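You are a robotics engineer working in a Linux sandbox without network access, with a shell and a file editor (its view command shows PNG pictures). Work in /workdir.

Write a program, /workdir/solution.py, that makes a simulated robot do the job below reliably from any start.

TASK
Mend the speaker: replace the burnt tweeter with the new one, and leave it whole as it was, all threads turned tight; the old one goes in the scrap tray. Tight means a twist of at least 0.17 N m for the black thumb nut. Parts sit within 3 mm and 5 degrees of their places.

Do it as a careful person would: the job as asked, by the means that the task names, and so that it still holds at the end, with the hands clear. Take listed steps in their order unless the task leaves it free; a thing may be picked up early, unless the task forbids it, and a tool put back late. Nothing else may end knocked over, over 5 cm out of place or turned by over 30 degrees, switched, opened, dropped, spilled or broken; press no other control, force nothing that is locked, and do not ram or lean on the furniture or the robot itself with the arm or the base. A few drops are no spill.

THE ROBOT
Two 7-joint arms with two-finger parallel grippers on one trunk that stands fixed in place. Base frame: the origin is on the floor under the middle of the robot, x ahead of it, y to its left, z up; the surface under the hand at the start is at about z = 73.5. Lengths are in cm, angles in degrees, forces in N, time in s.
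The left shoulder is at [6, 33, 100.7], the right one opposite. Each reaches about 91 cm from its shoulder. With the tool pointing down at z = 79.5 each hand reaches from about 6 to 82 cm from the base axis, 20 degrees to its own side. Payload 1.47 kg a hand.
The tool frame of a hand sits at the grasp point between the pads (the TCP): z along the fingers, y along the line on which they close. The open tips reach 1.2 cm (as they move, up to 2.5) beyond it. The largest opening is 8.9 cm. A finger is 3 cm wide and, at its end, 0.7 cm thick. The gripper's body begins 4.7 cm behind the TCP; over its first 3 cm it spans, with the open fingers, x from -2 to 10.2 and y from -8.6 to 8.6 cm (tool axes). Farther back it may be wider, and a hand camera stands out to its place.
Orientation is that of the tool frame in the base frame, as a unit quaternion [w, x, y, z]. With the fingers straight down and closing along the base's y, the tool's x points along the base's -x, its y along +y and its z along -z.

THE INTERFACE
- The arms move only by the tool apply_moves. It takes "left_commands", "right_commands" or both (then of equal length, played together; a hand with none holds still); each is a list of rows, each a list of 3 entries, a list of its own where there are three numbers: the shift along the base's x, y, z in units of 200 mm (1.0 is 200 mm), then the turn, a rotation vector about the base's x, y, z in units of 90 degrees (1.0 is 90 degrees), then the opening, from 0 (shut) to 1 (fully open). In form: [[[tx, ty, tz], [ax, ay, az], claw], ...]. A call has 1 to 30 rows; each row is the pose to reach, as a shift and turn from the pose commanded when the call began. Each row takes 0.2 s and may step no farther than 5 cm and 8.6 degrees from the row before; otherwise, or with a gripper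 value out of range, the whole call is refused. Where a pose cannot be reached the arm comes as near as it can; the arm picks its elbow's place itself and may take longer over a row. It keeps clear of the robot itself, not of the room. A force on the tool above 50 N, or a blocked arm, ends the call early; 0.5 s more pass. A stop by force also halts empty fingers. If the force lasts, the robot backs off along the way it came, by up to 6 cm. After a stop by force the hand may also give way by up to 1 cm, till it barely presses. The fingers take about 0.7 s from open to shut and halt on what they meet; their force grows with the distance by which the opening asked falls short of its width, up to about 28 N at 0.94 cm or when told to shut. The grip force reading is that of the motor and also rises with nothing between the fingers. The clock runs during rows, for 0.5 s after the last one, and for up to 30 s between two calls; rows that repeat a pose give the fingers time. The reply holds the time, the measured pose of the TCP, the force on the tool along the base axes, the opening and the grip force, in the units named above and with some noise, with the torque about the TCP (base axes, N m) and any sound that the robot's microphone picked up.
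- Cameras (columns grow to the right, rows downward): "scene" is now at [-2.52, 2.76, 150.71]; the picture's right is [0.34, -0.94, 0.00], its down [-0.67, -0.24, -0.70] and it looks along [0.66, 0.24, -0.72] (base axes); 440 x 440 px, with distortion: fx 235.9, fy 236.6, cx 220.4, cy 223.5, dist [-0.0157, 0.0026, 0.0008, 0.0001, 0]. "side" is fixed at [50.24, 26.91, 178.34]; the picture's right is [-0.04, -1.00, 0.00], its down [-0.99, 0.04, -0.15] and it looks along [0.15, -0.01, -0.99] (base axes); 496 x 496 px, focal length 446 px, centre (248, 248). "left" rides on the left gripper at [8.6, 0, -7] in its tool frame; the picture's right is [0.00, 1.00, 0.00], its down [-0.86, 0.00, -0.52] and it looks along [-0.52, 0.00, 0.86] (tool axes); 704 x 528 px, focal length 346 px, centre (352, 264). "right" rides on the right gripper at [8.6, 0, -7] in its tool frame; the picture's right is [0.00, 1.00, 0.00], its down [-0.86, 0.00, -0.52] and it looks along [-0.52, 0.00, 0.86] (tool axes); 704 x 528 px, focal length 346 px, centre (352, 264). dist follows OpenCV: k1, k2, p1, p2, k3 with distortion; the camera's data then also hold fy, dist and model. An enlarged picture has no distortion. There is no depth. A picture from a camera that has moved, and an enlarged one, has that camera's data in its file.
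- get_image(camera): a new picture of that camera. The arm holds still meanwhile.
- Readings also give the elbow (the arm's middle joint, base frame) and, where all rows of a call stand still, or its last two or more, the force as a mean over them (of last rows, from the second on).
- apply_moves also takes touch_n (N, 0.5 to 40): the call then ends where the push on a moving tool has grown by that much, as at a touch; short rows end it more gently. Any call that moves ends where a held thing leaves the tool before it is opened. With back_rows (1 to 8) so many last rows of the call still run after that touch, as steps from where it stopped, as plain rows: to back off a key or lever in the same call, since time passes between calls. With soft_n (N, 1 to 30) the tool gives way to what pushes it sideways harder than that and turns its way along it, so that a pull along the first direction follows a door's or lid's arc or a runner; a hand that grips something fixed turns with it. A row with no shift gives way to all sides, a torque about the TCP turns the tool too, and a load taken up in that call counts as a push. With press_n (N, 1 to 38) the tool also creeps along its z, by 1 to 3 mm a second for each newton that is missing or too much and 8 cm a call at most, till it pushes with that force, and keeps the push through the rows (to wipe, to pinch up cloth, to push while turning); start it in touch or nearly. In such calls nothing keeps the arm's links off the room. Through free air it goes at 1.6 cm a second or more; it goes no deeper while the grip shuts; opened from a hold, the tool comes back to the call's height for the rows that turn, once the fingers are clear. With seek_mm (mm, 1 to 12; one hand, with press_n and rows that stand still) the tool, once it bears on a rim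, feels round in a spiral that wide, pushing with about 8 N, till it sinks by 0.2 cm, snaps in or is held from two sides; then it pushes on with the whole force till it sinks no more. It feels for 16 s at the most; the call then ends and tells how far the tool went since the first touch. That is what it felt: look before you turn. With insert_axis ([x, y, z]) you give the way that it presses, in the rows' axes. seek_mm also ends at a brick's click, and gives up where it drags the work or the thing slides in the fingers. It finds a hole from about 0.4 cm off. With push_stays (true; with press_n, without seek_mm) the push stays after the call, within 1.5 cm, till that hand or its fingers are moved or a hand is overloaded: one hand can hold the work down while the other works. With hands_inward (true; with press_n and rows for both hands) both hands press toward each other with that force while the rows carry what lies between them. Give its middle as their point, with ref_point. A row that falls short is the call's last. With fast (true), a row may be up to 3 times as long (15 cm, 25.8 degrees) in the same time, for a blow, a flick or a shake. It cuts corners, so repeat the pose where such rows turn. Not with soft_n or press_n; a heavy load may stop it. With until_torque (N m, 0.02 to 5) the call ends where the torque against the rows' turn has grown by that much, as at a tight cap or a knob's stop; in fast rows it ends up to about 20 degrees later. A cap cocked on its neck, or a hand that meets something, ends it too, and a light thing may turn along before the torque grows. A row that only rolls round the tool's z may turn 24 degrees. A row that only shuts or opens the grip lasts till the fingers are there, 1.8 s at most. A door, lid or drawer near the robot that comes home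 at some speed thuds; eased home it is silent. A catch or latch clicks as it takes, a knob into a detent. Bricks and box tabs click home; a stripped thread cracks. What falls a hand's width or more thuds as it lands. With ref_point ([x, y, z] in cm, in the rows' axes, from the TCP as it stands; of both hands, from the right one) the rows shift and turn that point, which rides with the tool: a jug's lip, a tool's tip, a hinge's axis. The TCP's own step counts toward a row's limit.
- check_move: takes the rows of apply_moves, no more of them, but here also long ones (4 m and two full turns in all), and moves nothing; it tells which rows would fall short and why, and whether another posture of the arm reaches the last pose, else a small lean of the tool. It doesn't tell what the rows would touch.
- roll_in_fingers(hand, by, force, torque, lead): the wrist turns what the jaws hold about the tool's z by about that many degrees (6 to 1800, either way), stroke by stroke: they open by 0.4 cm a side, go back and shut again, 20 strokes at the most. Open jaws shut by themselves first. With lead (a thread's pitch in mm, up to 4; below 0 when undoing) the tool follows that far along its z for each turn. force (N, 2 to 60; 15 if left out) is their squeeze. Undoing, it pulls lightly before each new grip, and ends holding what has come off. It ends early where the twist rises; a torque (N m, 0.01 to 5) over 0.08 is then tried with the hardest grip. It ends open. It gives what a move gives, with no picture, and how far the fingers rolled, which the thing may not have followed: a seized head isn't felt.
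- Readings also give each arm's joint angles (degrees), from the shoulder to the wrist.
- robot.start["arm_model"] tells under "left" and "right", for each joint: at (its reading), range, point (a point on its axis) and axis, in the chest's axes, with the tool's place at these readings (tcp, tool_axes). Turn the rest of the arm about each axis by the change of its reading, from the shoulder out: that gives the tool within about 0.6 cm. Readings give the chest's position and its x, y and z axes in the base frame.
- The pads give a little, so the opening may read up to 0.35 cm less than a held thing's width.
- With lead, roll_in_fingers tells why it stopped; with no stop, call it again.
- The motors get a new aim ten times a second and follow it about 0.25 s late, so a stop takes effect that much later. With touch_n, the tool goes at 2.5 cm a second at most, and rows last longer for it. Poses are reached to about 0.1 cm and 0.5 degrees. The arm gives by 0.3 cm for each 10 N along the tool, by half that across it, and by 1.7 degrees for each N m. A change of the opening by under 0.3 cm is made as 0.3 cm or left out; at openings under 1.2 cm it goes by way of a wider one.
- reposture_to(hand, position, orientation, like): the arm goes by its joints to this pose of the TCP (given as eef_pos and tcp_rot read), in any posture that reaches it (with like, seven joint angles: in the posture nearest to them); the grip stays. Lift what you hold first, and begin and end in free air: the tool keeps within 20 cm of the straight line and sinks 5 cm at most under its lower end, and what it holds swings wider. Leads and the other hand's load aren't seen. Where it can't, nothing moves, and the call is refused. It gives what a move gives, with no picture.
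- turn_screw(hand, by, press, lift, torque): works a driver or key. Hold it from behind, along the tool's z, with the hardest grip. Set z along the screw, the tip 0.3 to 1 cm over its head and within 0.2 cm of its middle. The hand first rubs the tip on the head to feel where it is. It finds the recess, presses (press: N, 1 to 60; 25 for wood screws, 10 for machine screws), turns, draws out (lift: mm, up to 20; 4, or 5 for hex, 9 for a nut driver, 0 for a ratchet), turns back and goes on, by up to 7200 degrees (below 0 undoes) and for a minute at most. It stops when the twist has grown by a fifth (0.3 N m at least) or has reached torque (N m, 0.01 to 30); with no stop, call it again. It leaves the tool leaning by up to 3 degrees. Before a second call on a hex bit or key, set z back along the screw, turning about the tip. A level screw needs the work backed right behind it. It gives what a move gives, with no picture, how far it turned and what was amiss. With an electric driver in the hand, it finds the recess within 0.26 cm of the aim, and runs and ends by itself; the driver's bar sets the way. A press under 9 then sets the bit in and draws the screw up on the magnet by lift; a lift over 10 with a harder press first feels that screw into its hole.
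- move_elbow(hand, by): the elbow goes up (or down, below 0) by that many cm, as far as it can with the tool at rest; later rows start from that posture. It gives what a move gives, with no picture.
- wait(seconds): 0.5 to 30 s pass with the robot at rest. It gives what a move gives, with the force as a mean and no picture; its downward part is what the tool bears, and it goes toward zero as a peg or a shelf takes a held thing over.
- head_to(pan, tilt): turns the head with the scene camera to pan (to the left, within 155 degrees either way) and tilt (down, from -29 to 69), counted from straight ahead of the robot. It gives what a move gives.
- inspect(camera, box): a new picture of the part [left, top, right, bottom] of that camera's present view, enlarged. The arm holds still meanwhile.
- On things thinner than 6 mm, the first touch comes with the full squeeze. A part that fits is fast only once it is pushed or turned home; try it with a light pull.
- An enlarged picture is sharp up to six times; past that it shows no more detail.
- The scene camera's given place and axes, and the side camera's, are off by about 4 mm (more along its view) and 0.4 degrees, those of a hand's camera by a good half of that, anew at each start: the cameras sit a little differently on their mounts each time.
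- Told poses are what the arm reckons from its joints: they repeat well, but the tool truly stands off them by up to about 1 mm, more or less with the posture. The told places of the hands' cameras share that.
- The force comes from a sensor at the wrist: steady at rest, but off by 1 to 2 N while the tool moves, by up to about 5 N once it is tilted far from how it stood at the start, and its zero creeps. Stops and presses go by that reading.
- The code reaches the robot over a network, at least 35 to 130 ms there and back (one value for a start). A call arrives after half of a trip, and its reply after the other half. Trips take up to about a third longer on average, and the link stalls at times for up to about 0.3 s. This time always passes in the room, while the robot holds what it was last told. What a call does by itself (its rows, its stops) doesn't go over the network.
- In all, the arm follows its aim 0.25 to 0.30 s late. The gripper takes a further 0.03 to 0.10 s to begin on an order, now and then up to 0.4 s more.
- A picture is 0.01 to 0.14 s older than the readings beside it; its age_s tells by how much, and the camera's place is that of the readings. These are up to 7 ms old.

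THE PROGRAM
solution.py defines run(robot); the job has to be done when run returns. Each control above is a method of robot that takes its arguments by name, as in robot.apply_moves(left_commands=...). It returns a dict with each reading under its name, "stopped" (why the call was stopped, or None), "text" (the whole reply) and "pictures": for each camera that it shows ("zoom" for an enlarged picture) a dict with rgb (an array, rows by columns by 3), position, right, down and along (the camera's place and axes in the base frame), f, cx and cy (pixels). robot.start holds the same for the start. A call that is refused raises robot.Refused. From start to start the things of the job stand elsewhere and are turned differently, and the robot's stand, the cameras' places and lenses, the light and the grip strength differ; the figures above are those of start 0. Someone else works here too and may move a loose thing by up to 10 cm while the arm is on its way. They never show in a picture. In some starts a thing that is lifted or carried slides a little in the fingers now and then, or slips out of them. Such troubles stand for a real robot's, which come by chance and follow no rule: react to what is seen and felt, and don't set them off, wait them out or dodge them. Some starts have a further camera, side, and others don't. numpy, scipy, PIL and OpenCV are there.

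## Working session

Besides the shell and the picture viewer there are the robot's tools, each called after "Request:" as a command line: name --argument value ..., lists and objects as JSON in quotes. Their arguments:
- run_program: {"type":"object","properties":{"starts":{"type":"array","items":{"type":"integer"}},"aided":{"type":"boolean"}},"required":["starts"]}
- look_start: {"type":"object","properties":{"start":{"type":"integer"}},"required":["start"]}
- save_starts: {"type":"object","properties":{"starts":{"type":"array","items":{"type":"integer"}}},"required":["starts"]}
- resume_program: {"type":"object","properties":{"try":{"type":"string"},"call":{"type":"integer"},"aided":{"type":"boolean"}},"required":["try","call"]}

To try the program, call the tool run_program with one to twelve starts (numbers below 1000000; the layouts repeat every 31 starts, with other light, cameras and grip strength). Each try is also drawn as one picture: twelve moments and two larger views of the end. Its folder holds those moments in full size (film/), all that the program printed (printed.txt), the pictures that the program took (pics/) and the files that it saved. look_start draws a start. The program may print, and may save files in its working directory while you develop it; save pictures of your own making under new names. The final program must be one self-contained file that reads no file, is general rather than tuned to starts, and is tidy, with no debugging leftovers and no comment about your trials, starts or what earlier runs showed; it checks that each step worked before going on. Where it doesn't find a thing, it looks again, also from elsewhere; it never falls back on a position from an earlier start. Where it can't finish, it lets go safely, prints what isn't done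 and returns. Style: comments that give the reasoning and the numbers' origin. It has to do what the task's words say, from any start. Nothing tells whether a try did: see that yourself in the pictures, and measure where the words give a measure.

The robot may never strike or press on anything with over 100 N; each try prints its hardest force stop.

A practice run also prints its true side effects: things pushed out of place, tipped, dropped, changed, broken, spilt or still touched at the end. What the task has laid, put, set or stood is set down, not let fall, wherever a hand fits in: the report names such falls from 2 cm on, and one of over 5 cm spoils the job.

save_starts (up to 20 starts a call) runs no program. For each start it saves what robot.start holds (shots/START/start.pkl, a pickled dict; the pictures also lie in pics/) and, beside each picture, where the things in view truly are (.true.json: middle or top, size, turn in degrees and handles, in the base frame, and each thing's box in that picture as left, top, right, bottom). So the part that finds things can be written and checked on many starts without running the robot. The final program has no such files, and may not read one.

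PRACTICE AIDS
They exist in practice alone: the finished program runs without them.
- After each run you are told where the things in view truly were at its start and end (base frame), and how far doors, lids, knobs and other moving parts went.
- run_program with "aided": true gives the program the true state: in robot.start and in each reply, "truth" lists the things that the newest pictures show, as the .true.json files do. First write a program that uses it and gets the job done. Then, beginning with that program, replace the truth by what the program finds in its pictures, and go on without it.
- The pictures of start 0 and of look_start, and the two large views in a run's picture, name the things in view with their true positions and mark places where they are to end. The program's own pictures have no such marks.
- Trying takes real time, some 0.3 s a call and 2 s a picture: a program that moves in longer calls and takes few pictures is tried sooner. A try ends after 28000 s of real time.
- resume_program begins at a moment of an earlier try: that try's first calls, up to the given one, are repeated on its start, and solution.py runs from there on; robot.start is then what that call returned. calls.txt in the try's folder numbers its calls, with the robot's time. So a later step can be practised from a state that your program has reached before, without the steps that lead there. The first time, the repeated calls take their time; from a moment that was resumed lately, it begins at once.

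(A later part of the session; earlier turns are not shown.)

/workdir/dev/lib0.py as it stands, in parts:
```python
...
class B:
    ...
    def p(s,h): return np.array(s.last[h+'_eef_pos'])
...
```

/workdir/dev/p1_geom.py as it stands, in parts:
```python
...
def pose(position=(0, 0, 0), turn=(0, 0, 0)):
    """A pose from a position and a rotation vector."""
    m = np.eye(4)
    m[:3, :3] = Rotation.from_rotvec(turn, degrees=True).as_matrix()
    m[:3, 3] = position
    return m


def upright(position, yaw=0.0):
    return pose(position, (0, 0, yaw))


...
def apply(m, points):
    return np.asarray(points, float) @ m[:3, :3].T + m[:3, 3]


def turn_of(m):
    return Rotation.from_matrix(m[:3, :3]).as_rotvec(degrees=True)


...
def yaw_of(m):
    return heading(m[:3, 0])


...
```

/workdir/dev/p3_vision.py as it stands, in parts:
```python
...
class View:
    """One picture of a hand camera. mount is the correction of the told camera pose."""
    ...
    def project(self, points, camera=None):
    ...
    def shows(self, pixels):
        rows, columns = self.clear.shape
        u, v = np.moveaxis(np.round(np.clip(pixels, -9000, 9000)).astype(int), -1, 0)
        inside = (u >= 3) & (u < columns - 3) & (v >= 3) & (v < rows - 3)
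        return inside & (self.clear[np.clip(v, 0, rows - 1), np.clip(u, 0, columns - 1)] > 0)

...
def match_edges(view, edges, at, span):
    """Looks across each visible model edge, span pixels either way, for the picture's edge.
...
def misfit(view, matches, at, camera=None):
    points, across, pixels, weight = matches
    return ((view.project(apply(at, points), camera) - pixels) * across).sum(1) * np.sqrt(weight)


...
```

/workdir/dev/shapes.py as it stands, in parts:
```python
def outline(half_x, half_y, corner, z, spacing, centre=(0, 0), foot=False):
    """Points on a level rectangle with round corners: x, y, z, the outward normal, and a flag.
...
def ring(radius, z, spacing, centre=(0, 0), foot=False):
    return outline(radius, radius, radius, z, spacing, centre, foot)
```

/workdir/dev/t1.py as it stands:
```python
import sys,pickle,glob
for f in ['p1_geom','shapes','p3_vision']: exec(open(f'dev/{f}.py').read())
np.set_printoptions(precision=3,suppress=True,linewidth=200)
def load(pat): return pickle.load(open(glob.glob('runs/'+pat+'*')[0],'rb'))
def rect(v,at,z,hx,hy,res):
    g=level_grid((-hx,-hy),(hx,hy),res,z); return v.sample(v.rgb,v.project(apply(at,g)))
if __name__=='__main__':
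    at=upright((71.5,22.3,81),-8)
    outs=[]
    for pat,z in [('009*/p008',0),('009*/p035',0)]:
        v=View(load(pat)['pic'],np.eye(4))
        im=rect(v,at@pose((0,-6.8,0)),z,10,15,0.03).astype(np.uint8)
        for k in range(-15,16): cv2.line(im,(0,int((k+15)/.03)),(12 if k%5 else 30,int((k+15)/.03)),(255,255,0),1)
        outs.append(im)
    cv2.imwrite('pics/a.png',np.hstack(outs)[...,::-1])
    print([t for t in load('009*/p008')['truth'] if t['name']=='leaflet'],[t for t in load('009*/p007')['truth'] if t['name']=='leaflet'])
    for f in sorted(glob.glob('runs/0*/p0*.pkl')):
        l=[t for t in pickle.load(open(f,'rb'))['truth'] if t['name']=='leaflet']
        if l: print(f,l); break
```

```bash
cd /workdir; cat dev/lib0.py dev/e5.py dev/e6.py dev/e7.py; nproc; free -g
```

```text
import numpy as np, pickle, time
from scipy.spatial.transform import Rotation as R
np.set_printoptions(precision=2,suppress=True,linewidth=200)
def rot(q): return R.from_quat([q[1],q[2],q[3],q[0]])
def quat(r):
    q=r.as_quat(); return [float(q[3]),float(q[0]),float(q[1]),float(q[2])]
def down(yaw,tilt=0):
    # yaw 180: camera on the far side. tilt>0: fingers point toward the camera's side
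    return R.from_euler('z',yaw,degrees=True)*R.from_quat([0,1,0,0])*R.from_euler('y',tilt,degrees=True)
def fk(m,q):
    Rm=np.eye(3); t=np.zeros(3)
    for a,p,ax,qq in zip(m['at'],m['point'],m['axis'],q):
        r=R.from_rotvec(np.array(ax)/np.linalg.norm(ax)*np.radians(qq-a)).as_matrix(); p=np.array(p)
        t=t+Rm@(p-r@p); Rm=Rm@r
    return Rm@np.array(m['tcp'])+t+np.array([0,0,100.7]), Rm@np.array(m['tool_axes']).T
def ik(m,p,o,q0):
    from scipy.optimize import least_squares
    def res(q):
        a,b=fk(m,q)
        return np.r_[a-p,R.from_matrix(b@o.as_matrix().T).as_rotvec(degrees=True)*.3,0.01*q[2],0.01*q[4]]
    s=least_squares(res,q0); return s.x,np.linalg.norm(s.fun[:6])
SKIP=('left_','right_','chest','head','clock')
class B:
    def __init__(s,robot): s.r=robot; s.last=robot.start; s.tr=robot.start.get('truth',[]); s.op={'left':1.,'right':1.}
    def p(s,h): return np.array(s.last[h+'_eef_pos'])
    def o(s,h): return rot(s.last[h+'_tcp_rot'])
    def show(s,h,tag=''):
        L=s.last; o=s.o(h).as_matrix()
        extra=[l for l in L['text'].split('\n') if not l.startswith(SKIP) and 'joints allow' not in l]
        print(f"{tag} t{L['clock']} p{s.p(h)} yaw{np.degrees(np.arctan2(-o[0,1],o[1,1])):.1f} z{o[:,2]} F{L[h+'_contact_force']} T{L[h+'_ft_torque']} w{L[h+'_width']} g{L[h+'_grip_force']} st={str(L['stopped'])[:60]}",*[e[:80] for e in extra if not e.startswith('stopped in row')])
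    def call(s,name,h,tag='',**kw):
        t0=time.time(); s.last=getattr(s.r,name)(**kw); s.show(h,(tag or name)+f' r{time.time()-t0:.1f}'); return s.last
    def go(s,h,p=None,o=None,op=None,step=4,hold=0,tag='go',**kw):
        p0=s.p(h); r0=s.o(h)
        if op is not None: s.op[h]=op
        d=np.zeros(3) if p is None else np.array(p)-p0
        rv=np.zeros(3) if o is None else (o*r0.inv()).as_rotvec(degrees=True)
        n=int(max(1,np.ceil(np.linalg.norm(d)/step),np.ceil(np.linalg.norm(rv)/8)))
        rows=[[list(d*(i+1)/n/20),list(rv*(i+1)/n/90),s.op[h]] for i in range(n)]
        rows+=rows[-1:]*hold
        return s.call('apply_moves',h,tag,**{h+'_commands':rows},**kw)
    def by(s,h,d,**kw): return s.go(h,s.p(h)+np.array(d),**kw)
    def grip(s,h,op,**kw): return s.go(h,op=op,tag=f'grip{op:.2f}',**kw)
    def ready(s,h,p,o):
        m=s.r.start['arm_model'][h] if 'arm_model' in s.r.start else None
        az=np.degrees(np.arctan2(p[1]-(33 if h=='left' else -33),p[0]-6))
        q,e=ik(m,np.array(p),o,np.array([-az if h=='left' else az,20,0,90,0,70,0.]))
        print('ik',q,e)
        s.call('reposture_to',h,hand=h,position=list(p),orientation=quat(o),like=[float(x) for x in q])
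        print(s.last[h+'_joint angles'])
    def pic(s,c,tag='',box=None):
        t0=time.time()
        r=s.r.get_image(camera=c) if box is None else s.r.inspect(camera=c,box=box)
        s.n=getattr(s,'n',0)+1; print(f'pic {s.n} {tag} r{time.time()-t0:.1f}')
        pickle.dump(dict(pic=r['pictures']['zoom' if box else c],truth=r.get('truth'),last={k:v for k,v in s.last.items() if k!='pictures'},cam=c,tag=tag),open(f'p{s.n:03d}_{tag}.pkl','wb'))
        s.tl=r.get('truth',[])
        for t in []:
            if 'centre' in t and t['name']!='leaflet': print('      ',t['name'][:9],t['centre'],t['yaw'],t['tilt'])
        s.tr=r.get('truth',[])
        return r['pictures']['zoom' if box else c]
    def truth(s,name):
        return [t for t in s.tr if t['name']==name]

    def fine(s,h,p,o=None,**kw):
        s.go(h,p,o,**kw)
        if np.linalg.norm(s.p(h)-p)>0.03: s.go(h,p,o,tag='fix')
    def roll(s,h,plan,tag='roll',**kw):
        # plan: list of (angle, dz, opening) rows
        return s.call('apply_moves',h,tag,**{h+'_commands':[[[0,0,dz/20],[0,0,a/90],op] for a,dz,op in plan]},**kw)
SH=np.array([6,33.])
def az(p): return np.degrees(np.arctan2(p[1]-33,p[0]-6))
def run(robot):
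    b=B(robot); h='left'
    b.ready('right',[45,-25,108],down(180,20))
    b.ready(h,[56,22,116],down(180,20))
    b.pic(h,'survey'); b.pic('right','survey'); b.pic(h,'survey')
    def state():
        n=sorted([np.array(t['centre']) for t in b.truth('black thumb nut')],key=lambda p:p[0]); pl=b.truth('aluminium face plate')[0]
        return n,np.array(pl['centre']),pl['yaw']+90
    nuts,pc,pa=state(); tray=np.array(b.truth('scrap')[0]['top']); new=np.array(b.truth('new tweeter')[0]['centre'])
    far=max(np.linalg.norm(n[:2]-SH) for n in nuts)
    b.go(h,[pc[0]-6,pc[1],95],down(180,15)); b.pic(h,'plate')
    if far>70.5:
        u=np.array([np.cos(np.radians(pa)),np.sin(np.radians(pa)),0])
        g=pc-2*u; g[2]=83.45
        b.go(h,g+[0,0,4],down(180+pa),op=.85); b.pic(h,'prepull')
        b.go(h,g,step=.8,touch_n=6); b.grip(h,0)
        b.by(h,[-(far-70.3)-.3,0,0],step=.6,tag='pull')
        b.grip(h,.85); b.by(h,[0,0,5]); b.pic(h,'pulled')
        nuts,pc,pa=state()
    for dy,z in [(-90,93),(0,98),(90,93),(0,89)]:
        b.go(h,[pc[0]-1,pc[1],z],down(180+az(pc)+dy),op=1.0); b.pic(h,'calib')
    parks=[np.array([60,tray[1]+11,0]),np.array([67,tray[1]+11,0])]
    for n,park in zip(nuts,parks):
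        y0=180+az(n)-120
        b.go(h,[n[0],n[1],88],down(180+az(n)),op=.42); b.pic(h,'nut')
        b.roll(h,[(-24*(i+1),0,.42) for i in range(5)])
        b.fine(h,np.array([n[0],n[1],85.15]),down(y0))
        for k in range(12):
            rows=[(0,0,0.)]+[(24*(i+1),0,0.) for i in range(10)]+[(240,0.067,0.)]
            if k<8:
                rows+=[(240,0.067,.42)]+[(240-24*(i+1),0.067,.42) for i in range(10)]
                b.roll(h,rows); print(b.last[h+'_joint angles'])
            else:
                b.roll(h,rows+[(240,0.25,0.)]*3,tag='test')
                if b.last[h+'_contact_force'][2]>-2.5: break
                b.roll(h,[(0,-.18,0.),(0,-.18,.42)]+[(-24*(i+1),-.18,.42) for i in range(10)])
        b.pic(h,'off')
        b.by(h,[0,0,1.5]); b.roll(h,[(-24*(i+1),0,0.) for i in range(5)]); b.op[h]=0; b.pic(h,'held')
        b.go(h,park+[0,0,87.5],down(180)); b.go(h,park+[0,0,77.0]); b.pic(h,'held')
        b.go(h,park+[0,0,75.5],step=.2,touch_n=3); b.grip(h,.45); b.pic(h,'released'); b.by(h,[0,0,6]); b.pic(h,'parked'); b.go(h,park+[0,0,90])
    b.go(h,[pc[0],pc[1],92],down(180+pa),op=.85); b.pic(h,'plate')
    b.fine(h,np.array([pc[0],pc[1],83.45])); b.grip(h,0); b.pic(h,'plateheld')
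    b.by(h,[0,0,3.2],step=.5); b.pic(h,'plateheld')
    park=np.array([63,tray[1]+20,0])
    b.go(h,park+[0,0,86.5],down(180)); b.go(h,park+[0,0,77]); b.pic(h,'plateheld')
    b.go(h,park+[0,0,75.3],step=.2,touch_n=3); b.grip(h,.85); b.by(h,[0,0,8]); b.pic(h,'parked'); b.go(h,park+[0,0,92]); b.pic(h,'parked')
    b.go(h,[pc[0],pc[1],92],down(180+pa),op=.72); b.pic(h,'burnt')
    b.go(h,[pc[0],pc[1],87]); b.pic(h,'burnt')
    b.fine(h,np.array([pc[0],pc[1],83.55])); b.grip(h,0); b.pic(h,'burntheld')
    b.by(h,[0,0,5],step=.6); b.pic(h,'burntheld')
    b.go(h,[tray[0],tray[1],88.5],down(180)); b.pic(h,'tray'); b.go(h,[tray[0],tray[1],79.2])
    b.go(h,[tray[0],tray[1],77.5],step=.2,touch_n=3); b.grip(h,.7); b.by(h,[0,0,13]); b.pic(h,'tray')
    b.go(h,[pc[0],pc[1],92],down(180+pa)); b.pic(h,'hole')
    b.go(h,[pc[0],pc[1],87]); b.pic(h,'hole'); b.pic(h,'holez',box=[252,150,452,300])
def az(p): return np.degrees(np.arctan2(p[1]-33,p[0]-6))
def run(robot):
    b=B(robot); h='left'; b.op[h]=.7
    def tr(*names):
        print('   TR',[(t['centre'],t['yaw'],t['tilt']) for n in names for t in b.truth(n)])
    pc=np.array([71.5,22.3,0]); pa=-8
    b.by(h,[0,0,3])
    parks=[np.array([57,51,0]),np.array([66,51,0])]
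    for n,park in zip([[58.6,59.6],[67.6,59.5]],parks):
        b.go(h,[n[0],n[1],90],down(180),op=.45); b.go(h,[n[0],n[1],82]); b.pic(h,'nutonplate')
        b.fine(h,np.array([n[0],n[1],77.65])); b.grip(h,0); b.pic(h,'nutheld'); b.pic(h,'nutheldz',box=[282,290,422,395])
        b.by(h,[0,0,2]); b.go(h,park+[0,0,79.5]); b.pic(h,'nutheld'); b.pic(h,'nutheldz',box=[282,290,422,395])
        b.go(h,park+[0,0,75.8],step=.25,touch_n=3); b.grip(h,.45); b.by(h,[0,0,5]); b.pic(h,'nutparked');b.pic(h,'nutparkedz',box=[282,190,422,295]); b.by(h,[0,0,5]); b.pic(h,'nutparked')
    b.go(h,[58,55,98],down(180,20),op=1); b.pic(h,'parkedall'); tr('black thumb nut')
    n=np.array([55.3,0.4,0])
    b.go(h,n+[0,0,92],down(180-20),op=.75); b.pic(h,'new'); b.go(h,n+[0,0,82]); b.pic(h,'new'); b.pic(h,'newz',box=[252,170,452,320])
    b.fine(h,n+[0,0,77.85]); b.grip(h,0); b.pic(h,'newheld'); b.by(h,[0,0,11]); b.pic(h,'newheld')
    b.go(h,pc+[0,0,88.5],down(180+pa)); b.pic(h,'newheld'); tr('new tweeter')
    for off in [(0.1,0),(0,.1),(0,.2),(0,-.2),(0,.3),(0,0)]:
        print('OFF',off)
        b.fine(h,pc+[off[0],off[1],85.9])
        b.go(h,pc+[off[0],off[1],83.0],step=.2,touch_n=4,tag='touch'); b.pic(h,'newin'); tr('new tweeter','cherry wall speaker')
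        if off!=(0,0): b.go(h,pc+[off[0],off[1],85.9])
    b.grip(h,.72); b.by(h,[0,0,4]); b.pic(h,'newdone'); b.by(h,[0,0,4]); b.pic(h,'newdone');tr('new tweeter')
    q=np.array([63.1,59.5,0])
    b.go(h,q+[0,0,91],down(180),op=.85); b.pic(h,'bareplate'); b.go(h,q+[0,0,84]); b.pic(h,'bareplate'); b.pic(h,'bareplatez',box=[252,80,452,230])
    b.fine(h,q+[0,0,75.95]); b.grip(h,0); b.pic(h,'plateheld'); b.by(h,[0,0,11]); b.pic(h,'plateheld')
    b.go(h,pc+[0,0,87],down(180+pa)); b.pic(h,'plateheld')
    for off in [(0,.1),(0,.2),(0,-.2),(0.1,0),(0,0)]:
        print('OFF',off)
        b.fine(h,pc+[off[0],off[1],86.1],down(180+pa))
        b.go(h,pc+[off[0],off[1],83.0],step=.2,touch_n=4,tag='touch'); b.pic(h,'platein'); tr('aluminium face plate','cherry wall speaker')
        if off!=(0,0): b.go(h,pc+[off[0],off[1],86.1])
    b.grip(h,.85); b.by(h,[0,0,4]); b.pic(h,'platedone'); b.by(h,[0,0,4]); b.pic(h,'platedone'); tr('aluminium face plate')
def az(p): return np.degrees(np.arctan2(p[1]-33,p[0]-6))
def run(robot):
    b=B(robot); h='left'; b.op[h]=.45
    def tr(*names):
        print('   TR',[(t['centre'],t['yaw'],t['tilt']) for n in names for t in b.truth(n)])
    c=np.zeros(3); p0=b.p(h)
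    def mv(d,n=1,hold=0,**kw):
        nonlocal c
        d=np.array(d,float); c=c+d
        rows=[[list(d*(i+1)/n/20),[0,0,0],.45] for i in range(n)]; rows+=rows[-1:]*hold
        b.last=robot.apply_moves(left_commands=rows,**kw); print('MV',d,n,hold,kw,'err',b.p(h)-p0-c)
    mv([0,0,0]); mv([0,0,0]); mv([-5,0,0],2); mv([0,0,0]); mv([0,0,0],1,5)
    for k in range(3): mv([0.03,0,0])
    for k in range(3): mv([0,0.1,0])
    for k in range(2): mv([0,0,-2],1); mv([0,0,2],1)
    for k in range(2): mv([0,0,-2],5); mv([0,0,2],5)
    for k in range(2): mv([0,0,-2],5,2); mv([0,0,2],5,2)
    for k in range(2): mv([0,0,-2],5,touch_n=4); mv([0,0,2],5,touch_n=4)
    for k in range(2): mv([0,4,0],1); mv([0,-4,0],1)
    studs=[np.array([67.04,22.93,0]),np.array([75.96,21.67,0])]
    parks=[np.array([56.93,51,0]),np.array([66,51,0])]
    for n,park in list(zip(studs,parks))[:1]:
        b.go(h,park+[0,0,90],down(180)); b.go(h,park+[0,0,79]); b.go(h,park+[0,0,76.25],step=.5); b.grip(h,0); b.pic(h,'nutheld')
        b.by(h,[0,0,11]); b.go(h,n+[0,0,87.5],down(180+az(n))); b.pic(h,'nutheld'); b.pic(h,'nutheldz',box=[282,260,422,395])
        b.roll(h,[(24*(i+1),0,0.) for i in range(5)])
        y0=180+az(n)+120
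        b.go(h,n+[0,0,86.4],down(y0)); b.go(h,n+[0,0,85.0],down(y0),step=.12,touch_n=4,tag='touch'); b.pic(h,'nuton'); tr('black thumb nut')
        z0=b.p(h)[2]
        for k in range(12):
            push=-.1 if k==0 else 0
            rows=[(0,push,0.)]+[(-24*(i+1),push-0.0067*(i+1),0.) for i in range(10)]+[(-240,push-0.067,0.)]
            r=b.roll(h,rows,until_torque=0.12,tag='in'); b.pic(h,'nuton'); tr('black thumb nut')
            if r['stopped']: break
            b.roll(h,[(0,-push,.42)]+[(24*(i+1),-push,.42) for i in range(10)])
        for k in range(2):
            b.grip(h,.42); b.go(h,n+[0,0,85.15],down(180+az(n)+40)); b.grip(h,0)
            for i in range(6):
                b.roll(h,[(-5,0,0.),(-10,0,0.)],tag='tight')
            b.pic(h,'nuton'); tr('black thumb nut')
        b.grip(h,.42); b.by(h,[0,0,4])
2
               total        used        free      shared  buff/cache   available
Mem:               3           0           3           0           0           3
Swap:              0           0           0
```

```bash
cd /workdir; cat dev/pm.py; ls runs/009_start30 runs/010_start30 runs/011_start30; python dev/pm.py pics/a.png 3 560 runs/009_start30/p00[13-9]*.pkl runs/009_start30/p010*.pkl; python - <<'E'
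import pickle,glob
d=pickle.load(open(glob.glob('/workdir/runs/009_start30/p007*')[0],'rb'))
for t in d['truth']: print(t)
print({k:v for k,v in d['pic'].items() if k!='rgb'})
E
```

```text
import sys,cv2,numpy as np,pickle
# usage: pm.py out cols width pkl...
out,cols,w=sys.argv[1],int(sys.argv[2]),int(sys.argv[3]); ims=[]
for f in sys.argv[4:]:
    d=pickle.load(open(f,'rb')); im=np.ascontiguousarray(d['pic']['rgb'][...,::-1]); im=cv2.resize(im,(w,int(w*im.shape[0]/im.shape[1])),interpolation=cv2.INTER_AREA)
    cv2.putText(im,f.replace('runs/','').replace('.pkl',''),(4,14),0,0.45,(0,255,255),1); ims.append(im)
H=max(i.shape[0] for i in ims)
ims=[np.vstack([i,np.zeros((H-i.shape[0],w,3),np.uint8)]) for i in ims]
while len(ims)%cols: ims.append(np.zeros_like(ims[0]))
cv2.imwrite(out,np.vstack([np.hstack(ims[i:i+cols]) for i in range(0,len(ims),cols)]))
runs/009_start30:
calls.txt
film
film.png
p001_survey.pkl
p002_survey.pkl
p003_survey.pkl
p004_plate.pkl
p005_prepull.pkl
p006_pulled.pkl
p007_calib.pkl
p008_calib.pkl
p009_calib.pkl
p010_calib.pkl
p011_nut.pkl
p012_off.pkl
p013_held.pkl
p014_held.pkl
p015_released.pkl
p016_parked.pkl
p017_nut.pkl
p018_off.pkl
p019_held.pkl
p020_held.pkl
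p021_released.pkl
p022_parked.pkl
p023_plate.pkl
p024_plateheld.pkl
p025_plateheld.pkl
p026_plateheld.pkl
p027_parked.pkl
p028_parked.pkl
p029_burnt.pkl
p030_burnt.pkl
p031_burntheld.pkl
p032_burntheld.pkl
p033_tray.pkl
p034_tray.pkl
p035_hole.pkl
p036_hole.pkl
p037_holez.pkl
pics
printed.txt
solution.py

runs/010_start30:
calls.txt
film
film.png
p001_nutonplate.pkl
p002_nutheld.pkl
p003_nutheldz.pkl
p004_nutheld.pkl
p005_nutheldz.pkl
p006_nutparked.pkl
p007_nutparkedz.pkl
p008_nutparked.pkl
p009_nutonplate.pkl
p010_nutheld.pkl
p011_nutheldz.pkl
p012_nutheld.pkl
p013_nutheldz.pkl
p014_nutparked.pkl
p015_nutparkedz.pkl
p016_nutparked.pkl
p017_parkedall.pkl
p018_new.pkl
p019_new.pkl
p020_newz.pkl
p021_newheld.pkl
p022_newheld.pkl
p023_newheld.pkl
p024_newin.pkl
p025_newin.pkl
p026_newin.pkl
p027_newin.pkl
p028_newin.pkl
p029_newin.pkl
p030_newdone.pkl
p031_newdone.pkl
p032_bareplate.pkl
p033_bareplate.pkl
p034_bareplatez.pkl
p035_plateheld.pkl
p036_plateheld.pkl
p037_plateheld.pkl
p038_platein.pkl
p039_platein.pkl
p040_platein.pkl
p041_platein.pkl
p042_platein.pkl
p043_platedone.pkl
p044_platedone.pkl
pics
printed.txt
solution.py

runs/011_start30:
calls.txt
film
film.png
p001_nutheld.pkl
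p002_nutheld.pkl
p003_nutheldz.pkl
p004_nuton.pkl
p005_nuton.pkl
p006_nuton.pkl
p007_nuton.pkl
p008_nuton.pkl
p009_nuton.pkl
p010_nuton.pkl
p011_nuton.pkl
p012_nuton.pkl
p013_nuton.pkl
p014_nuton.pkl
p015_nuton.pkl
p016_nuton.pkl
pics
printed.txt
solution.py
{'name': 'cherry wall speaker', 'centre': [70.5, 15.6, 78.3], 'size': [25.0, 15.0, 9.7], 'yaw': -98.0, 'tilt': 0, 'foot_top_z': [73.5, 83.2]}
{'name': 'new tweeter', 'centre': [55.3, 0.4, 75.1], 'size': [4.6, 4.6, 3.2], 'yaw': 95.0, 'tilt': 0, 'foot_top_z': [73.5, 76.7]}
{'name': 'aluminium face plate', 'centre': [71.5, 22.3, 81.7], 'size': [5.6, 12.0, 1.4], 'yaw': -98.0, 'tilt': 0, 'foot_top_z': [81.0, 82.4]}
{'name': 'black thumb nut', 'centre': [67.0, 22.9, 83.1], 'size': [2.4, 2.4, 1.4], 'yaw': -98.0, 'tilt': 0, 'foot_top_z': [82.4, 83.8]}
{'name': 'black thumb nut', 'centre': [76.0, 21.7, 83.1], 'size': [2.4, 2.4, 1.4], 'yaw': -98.0, 'tilt': 0, 'foot_top_z': [82.4, 83.8]}
{'name': 'burnt tweeter', 'centre': [71.5, 22.3, 80.8], 'size': [4.6, 4.6, 3.2], 'yaw': -98.0, 'tilt': 0, 'foot_top_z': [79.2, 82.4]}
{'name': 'scrap', 'top': [66.0, 39.5, 73.9], 'size': [10.4, 12.4], 'yaw': -90.0}
{'name': 'scrap tray', 'centre': [66.0, 39.5, 74.7], 'size': [11.0, 13.0, 2.5], 'yaw': -90.0, 'tilt': 0, 'foot_top_z': [73.5, 76.0]}
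{'name': 'leaflet', 'centre': [98.6, 39.5, 86.8], 'size': [42.0, 19.3, 26.5], 'yaw': -83.0, 'tilt': 0, 'foot_top_z': [73.5, 100.0]}
{'position': array([69.05, 14.05, 99.91]), 'right': array([-0.9864,  0.1645, -0.005 ]), 'down': array([0.1383, 0.845 , 0.5167]), 'along': array([ 0.0892,  0.509 , -0.8562]), 'f': 345.6, 'cx': 352.0, 'cy': 264.0, 'age_s': 0.028}
```

View /workdir/pics/a.png

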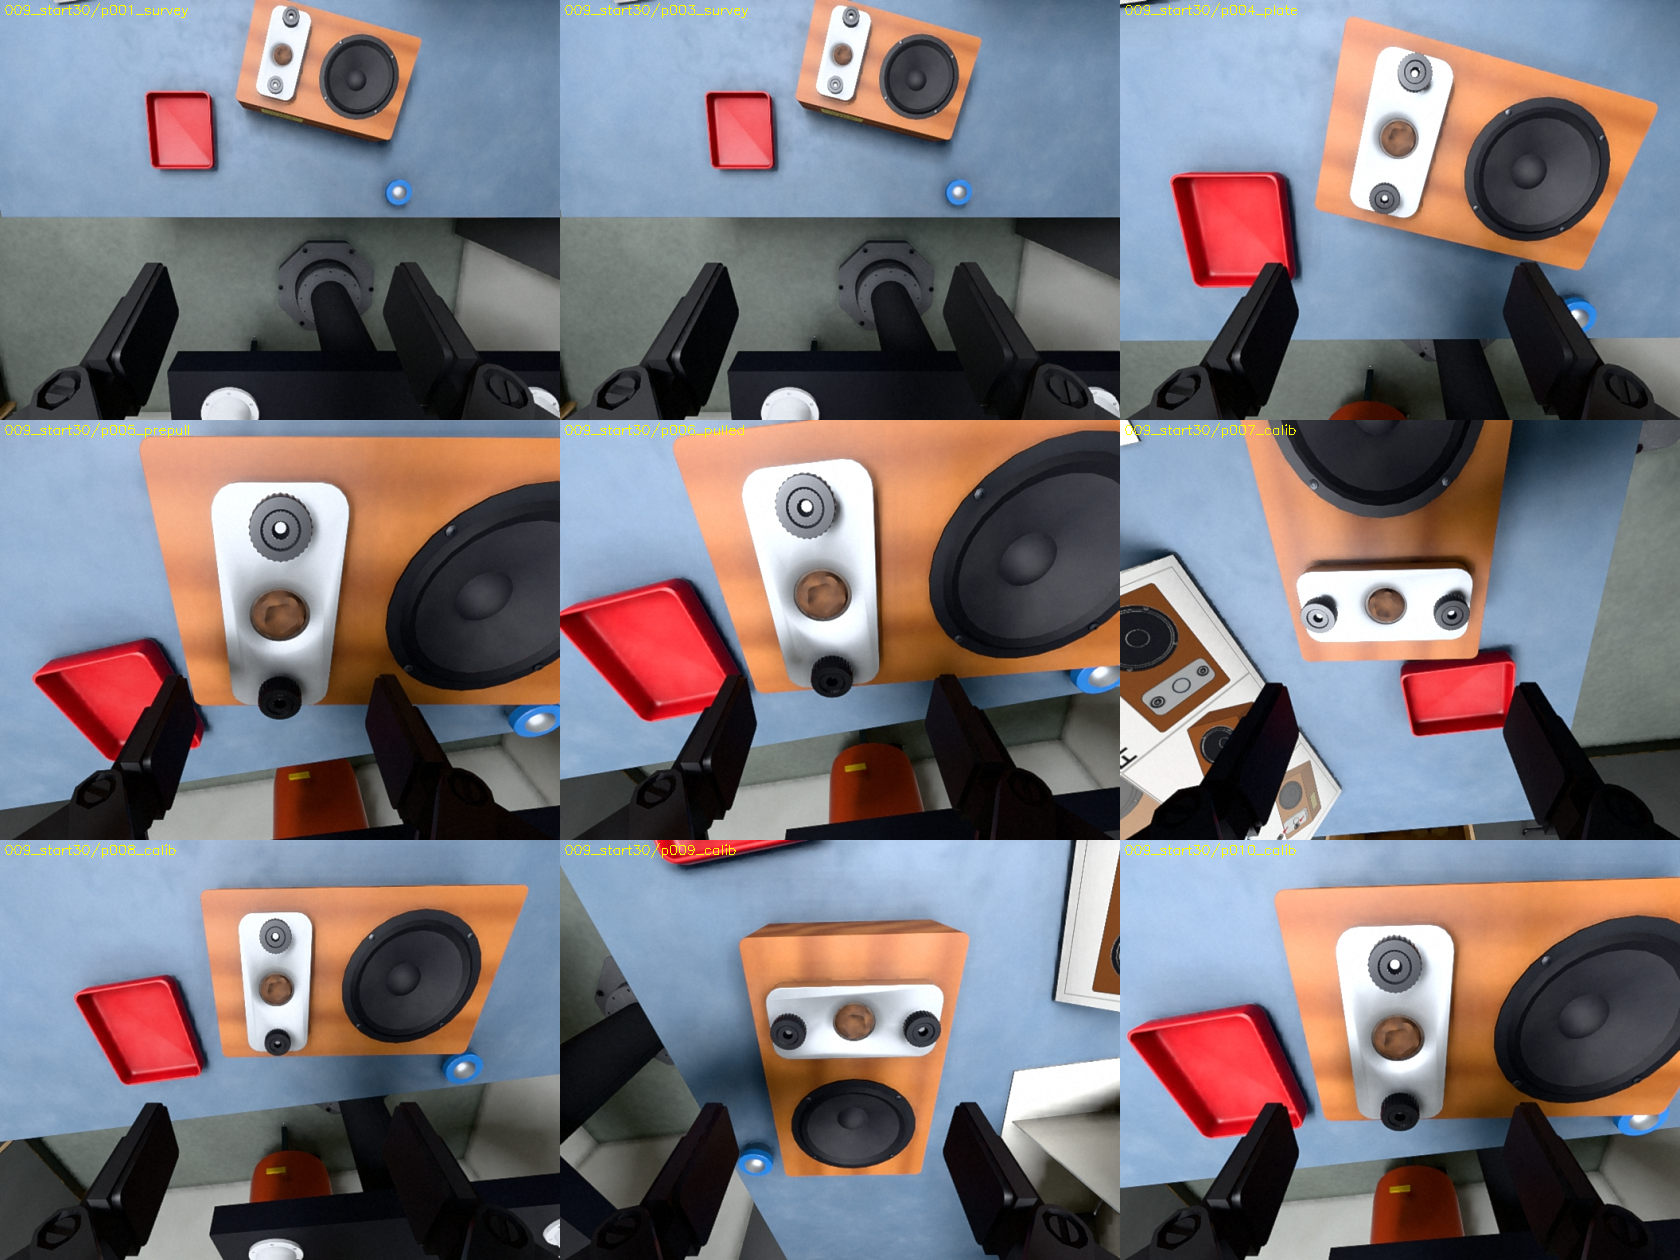

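```bash
cd /workdir; cat > dev/t2.py <<'E'
import sys; sys.argv=sys.argv[:1]
__name__='x'; exec(open('dev/t1.py').read())
pats=['009*/p006','009*/p007','009*/p008','009*/p009','009*/p010','009*/p011']
views=[View(load(p)['pic'],np.eye(4)) for p in pats]
# groups: name -> (maker(params), params)
G={'top':(lambda p:outline(p[0],p[1],0.6,p[2],0.4,(0,p[3])),[7.5,12.5,0,-6.8]),
   'woof':(lambda p:ring(p[0],p[1],0.4,(0,p[2])),[6.0,0.3,-11.8]),
   'plate':(lambda p:outline(p[0],p[1],1.2,p[2],0.25),[6,2.8,1.4]),
   'hole':(lambda p:ring(p[0],p[1],0.15),[1.5,1.4]),
   'tip':(lambda p:np.vstack([ring(p[0],p[1],0.06,(s*4.5,0)) for s in (-1,1)]),[0.21,2.2]),
}
import copy
def edges(name,p,p0):
    # same point count as p0: linearise
    f=G[name][0]; e=f(p0)
    for i in range(len(p)):
        q=list(p0); q[i]+=1e-5; e2=f(q)
        assert len(e2)==len(e)
        e=e+0 if i<0 else e
    return e
def lin(name):
    f,p0=G[name]; e=f(p0); J=[]
    for i in range(len(p0)):
        q=list(p0); q[i]+=1e-6; J.append((f(q)-e)/1e-6)
    return e,np.array(J)
L={n:lin(n) for n in G}
names=list(G); sizes=[len(G[n][1]) for n in names]; offs=np.r_[0,np.cumsum(sizes)]
x=np.zeros(6+4+offs[-1]+1)
def unpack(x):
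    mount=pose(x[:3],x[3:6]*5); at=upright((71.5+x[6],22.3+x[7],81+x[8]),-8+x[9]*5)
    E={n:L[n][0]+np.tensordot(x[10+offs[i]:10+offs[i+1]],L[n][1],1) for i,n in enumerate(names)}
    return mount,at,E
f0=views[0].focal.copy()
for span in (10,6,3,2,2):
    mount,at,E=unpack(x); M=[]
    for v in views:
        v.camera=v.told@mount
        for n in names:
            if n=='tip' and span>3: continue
            e=E[n]; keep=v.shows(v.project(apply(at,e[:,:3])))
            m=match_edges(v,e,at,span); M.append((v,n,keep,m))
    def res(x,split=False):
        mount,at,E=unpack(x); r=[]
        for v,n,keep,m in M:
            v.focal=f0*(1+x[-1]*0.01)
            r.append(misfit(v,(E[n][keep,:3],)+m[1:],at,v.told@mount))
        if split: return r
        w=np.ones(len(x))*0.5; w[10+2]=100; w[-1]=FW
        if span>3: w[10:]=100
        return np.r_[np.concatenate(r),w*x]
    FW=100
    s=least_squares(res,x,loss='cauchy',f_scale=span/5); x=s.x
    print(span,x[:3],x[3:6]*5,x[6:9],x[9]*5,x[-1],np.median(np.abs(s.fun)))
for i,n in enumerate(names): print(n,np.array(G[n][1])+x[10+offs[i]:10+offs[i+1]])
r=res(x,True)
for v in views: print([ (n,round(float(np.median(np.abs(rr))),2)) for (vv,n,_,_),rr in zip(M,r) if vv is v and len(rr)])
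mount,at,E=unpack(x); pickle.dump((mount,at),open('dev/cal30.pkl','wb'))
# per-view refit
allE=np.vstack([E[n] for n in names])
for v in views:
    v.camera=v.told@mount
    a,q=fit(v,allE,at,SLIDE_AND_TURN); print((inverse(at)@a)[:3,3],yaw_of(inverse(at)@a),q)
    a,q=fit(v,allE,at,ANY); print('   any',(inverse(at)@a)[:3,3],turn_of(inverse(at)@a),q)
E
python dev/t2.py
```

```text
Traceback (most recent call last):
  File "/workdir/dev/t2.py", line 26, in <module>
    L={n:lin(n) for n in G}
         ~~~^^^
  File "/workdir/dev/t2.py", line 24, in lin
    q=list(p0); q[i]+=1e-6; J.append((f(q)-e)/1e-6)
                                      ~~~~^~
ValueError: operands could not be broadcast together with shapes (198,7) (196,7) 
```

```bash
cd /workdir; sed -i 's/\[7.5,12.5,0,-6.8\]/[7.501,12.501,0,-6.8]/' dev/t2.py; python dev/t2.py
```

```text
10 [-0.002 -0.306  0.249] [-0.017 -0.033  0.33 ] [ 0.077  0.083 -0.41 ] -0.33515440931313056 0.000818436614775944 0.2567846315350228
6 [-0.001 -0.246  0.136] [-0.03  -0.027  0.296] [ 0.078  0.085 -0.275] -0.3111942209699199 0.0013713739561135585 0.2434726096278259
3 [ 0.    -0.136 -0.056] [-0.028 -0.026  0.268] [ 0.079  0.085 -0.065] -0.2862015913579236 0.0008169787629891952 0.24408813663534784
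2 [ 0.001 -0.137 -0.053] [-0.031 -0.029  0.263] [ 0.079  0.084 -0.062] -0.2819158394527113 0.0005344028236707216 0.22674253042005177
2 [ 0.001 -0.128 -0.066] [-0.031 -0.027  0.259] [ 0.079  0.084 -0.045] -0.280213366843352 0.0005243721681347737 0.23111779357619744
top [ 7.5   12.496  0.    -6.793]
woof [  6.      0.15  -11.814]
plate [5.993 2.79  1.404]
hole [1.466 1.239]
tip [0.214 2.263]
[('top', 0.24), ('woof', 0.41), ('plate', 0.17), ('hole', 0.65), ('tip', 0.2)]
[('top', 0.09), ('woof', 0.24), ('plate', 0.13), ('hole', 0.37), ('tip', 0.62)]
[('top', 0.21), ('woof', 0.25), ('plate', 0.19), ('hole', 0.74), ('tip', 0.16)]
[('top', 0.16), ('woof', 0.35), ('plate', 0.15), ('hole', 0.47), ('tip', 0.46)]
[('top', 0.24), ('woof', 0.32), ('plate', 0.16), ('hole', 0.85), ('tip', 0.1)]
[('top', 0.11), ('woof', 0.38), ('plate', 0.21), ('hole', 0.54), ('tip', 0.34)]
[0.002 0.001 0.   ] -0.02757182974540667 0.8442338705062866
   any [ 0.008 -0.006  0.028] [-0.031 -0.104  0.005] 0.8498303890228271
[-0.005  0.005  0.   ] 0.0043350996461419 0.9163265228271484
   any [-0.006  0.005  0.001] [-0.015 -0.063 -0.01 ] 0.9186909198760986
[ 0.009 -0.008  0.   ] -0.00682347798032101 0.9180041551589966
   any [ 0.005 -0.01  -0.022] [ 0.006 -0.1   -0.015] 0.9141634106636047
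[-0.002 -0.005  0.   ] -0.03502965157919315 0.9268855452537537
   any [ 0.002 -0.005 -0.005] [-0.118  0.106 -0.043] 0.926604688167572
[0.001 0.003 0.   ] 0.04105090662780366 0.8552728295326233
   any [-0.002  0.004 -0.018] [ 0.008 -0.033  0.031] 0.867001473903656
[-0.007  0.     0.   ] 0.009879880459421937 0.8550552129745483
   any [-0.011  0.001 -0.014] [-0.005  0.094  0.019] 0.8615906238555908
```

```bash
cd /workdir; python - <<'E'
import json,glob
s=set()
for f in glob.glob('shots/*/pics/*scene.true.json'):
    for t in json.load(open(f)):
        if isinstance(t,dict) and 'foot_top_z' in t: s.add((t['name'],tuple(t['foot_top_z']),tuple(t['size'])))
for x in sorted(s): print(x)
E
python dev/pm.py pics/a.png 3 600 runs/010_start30/p00[34567]*.pkl runs/010_start30/p019* runs/010_start30/p020* runs/010_start30/p022* runs/010_start30/p03[0345]*
```

```text
(no output)
```

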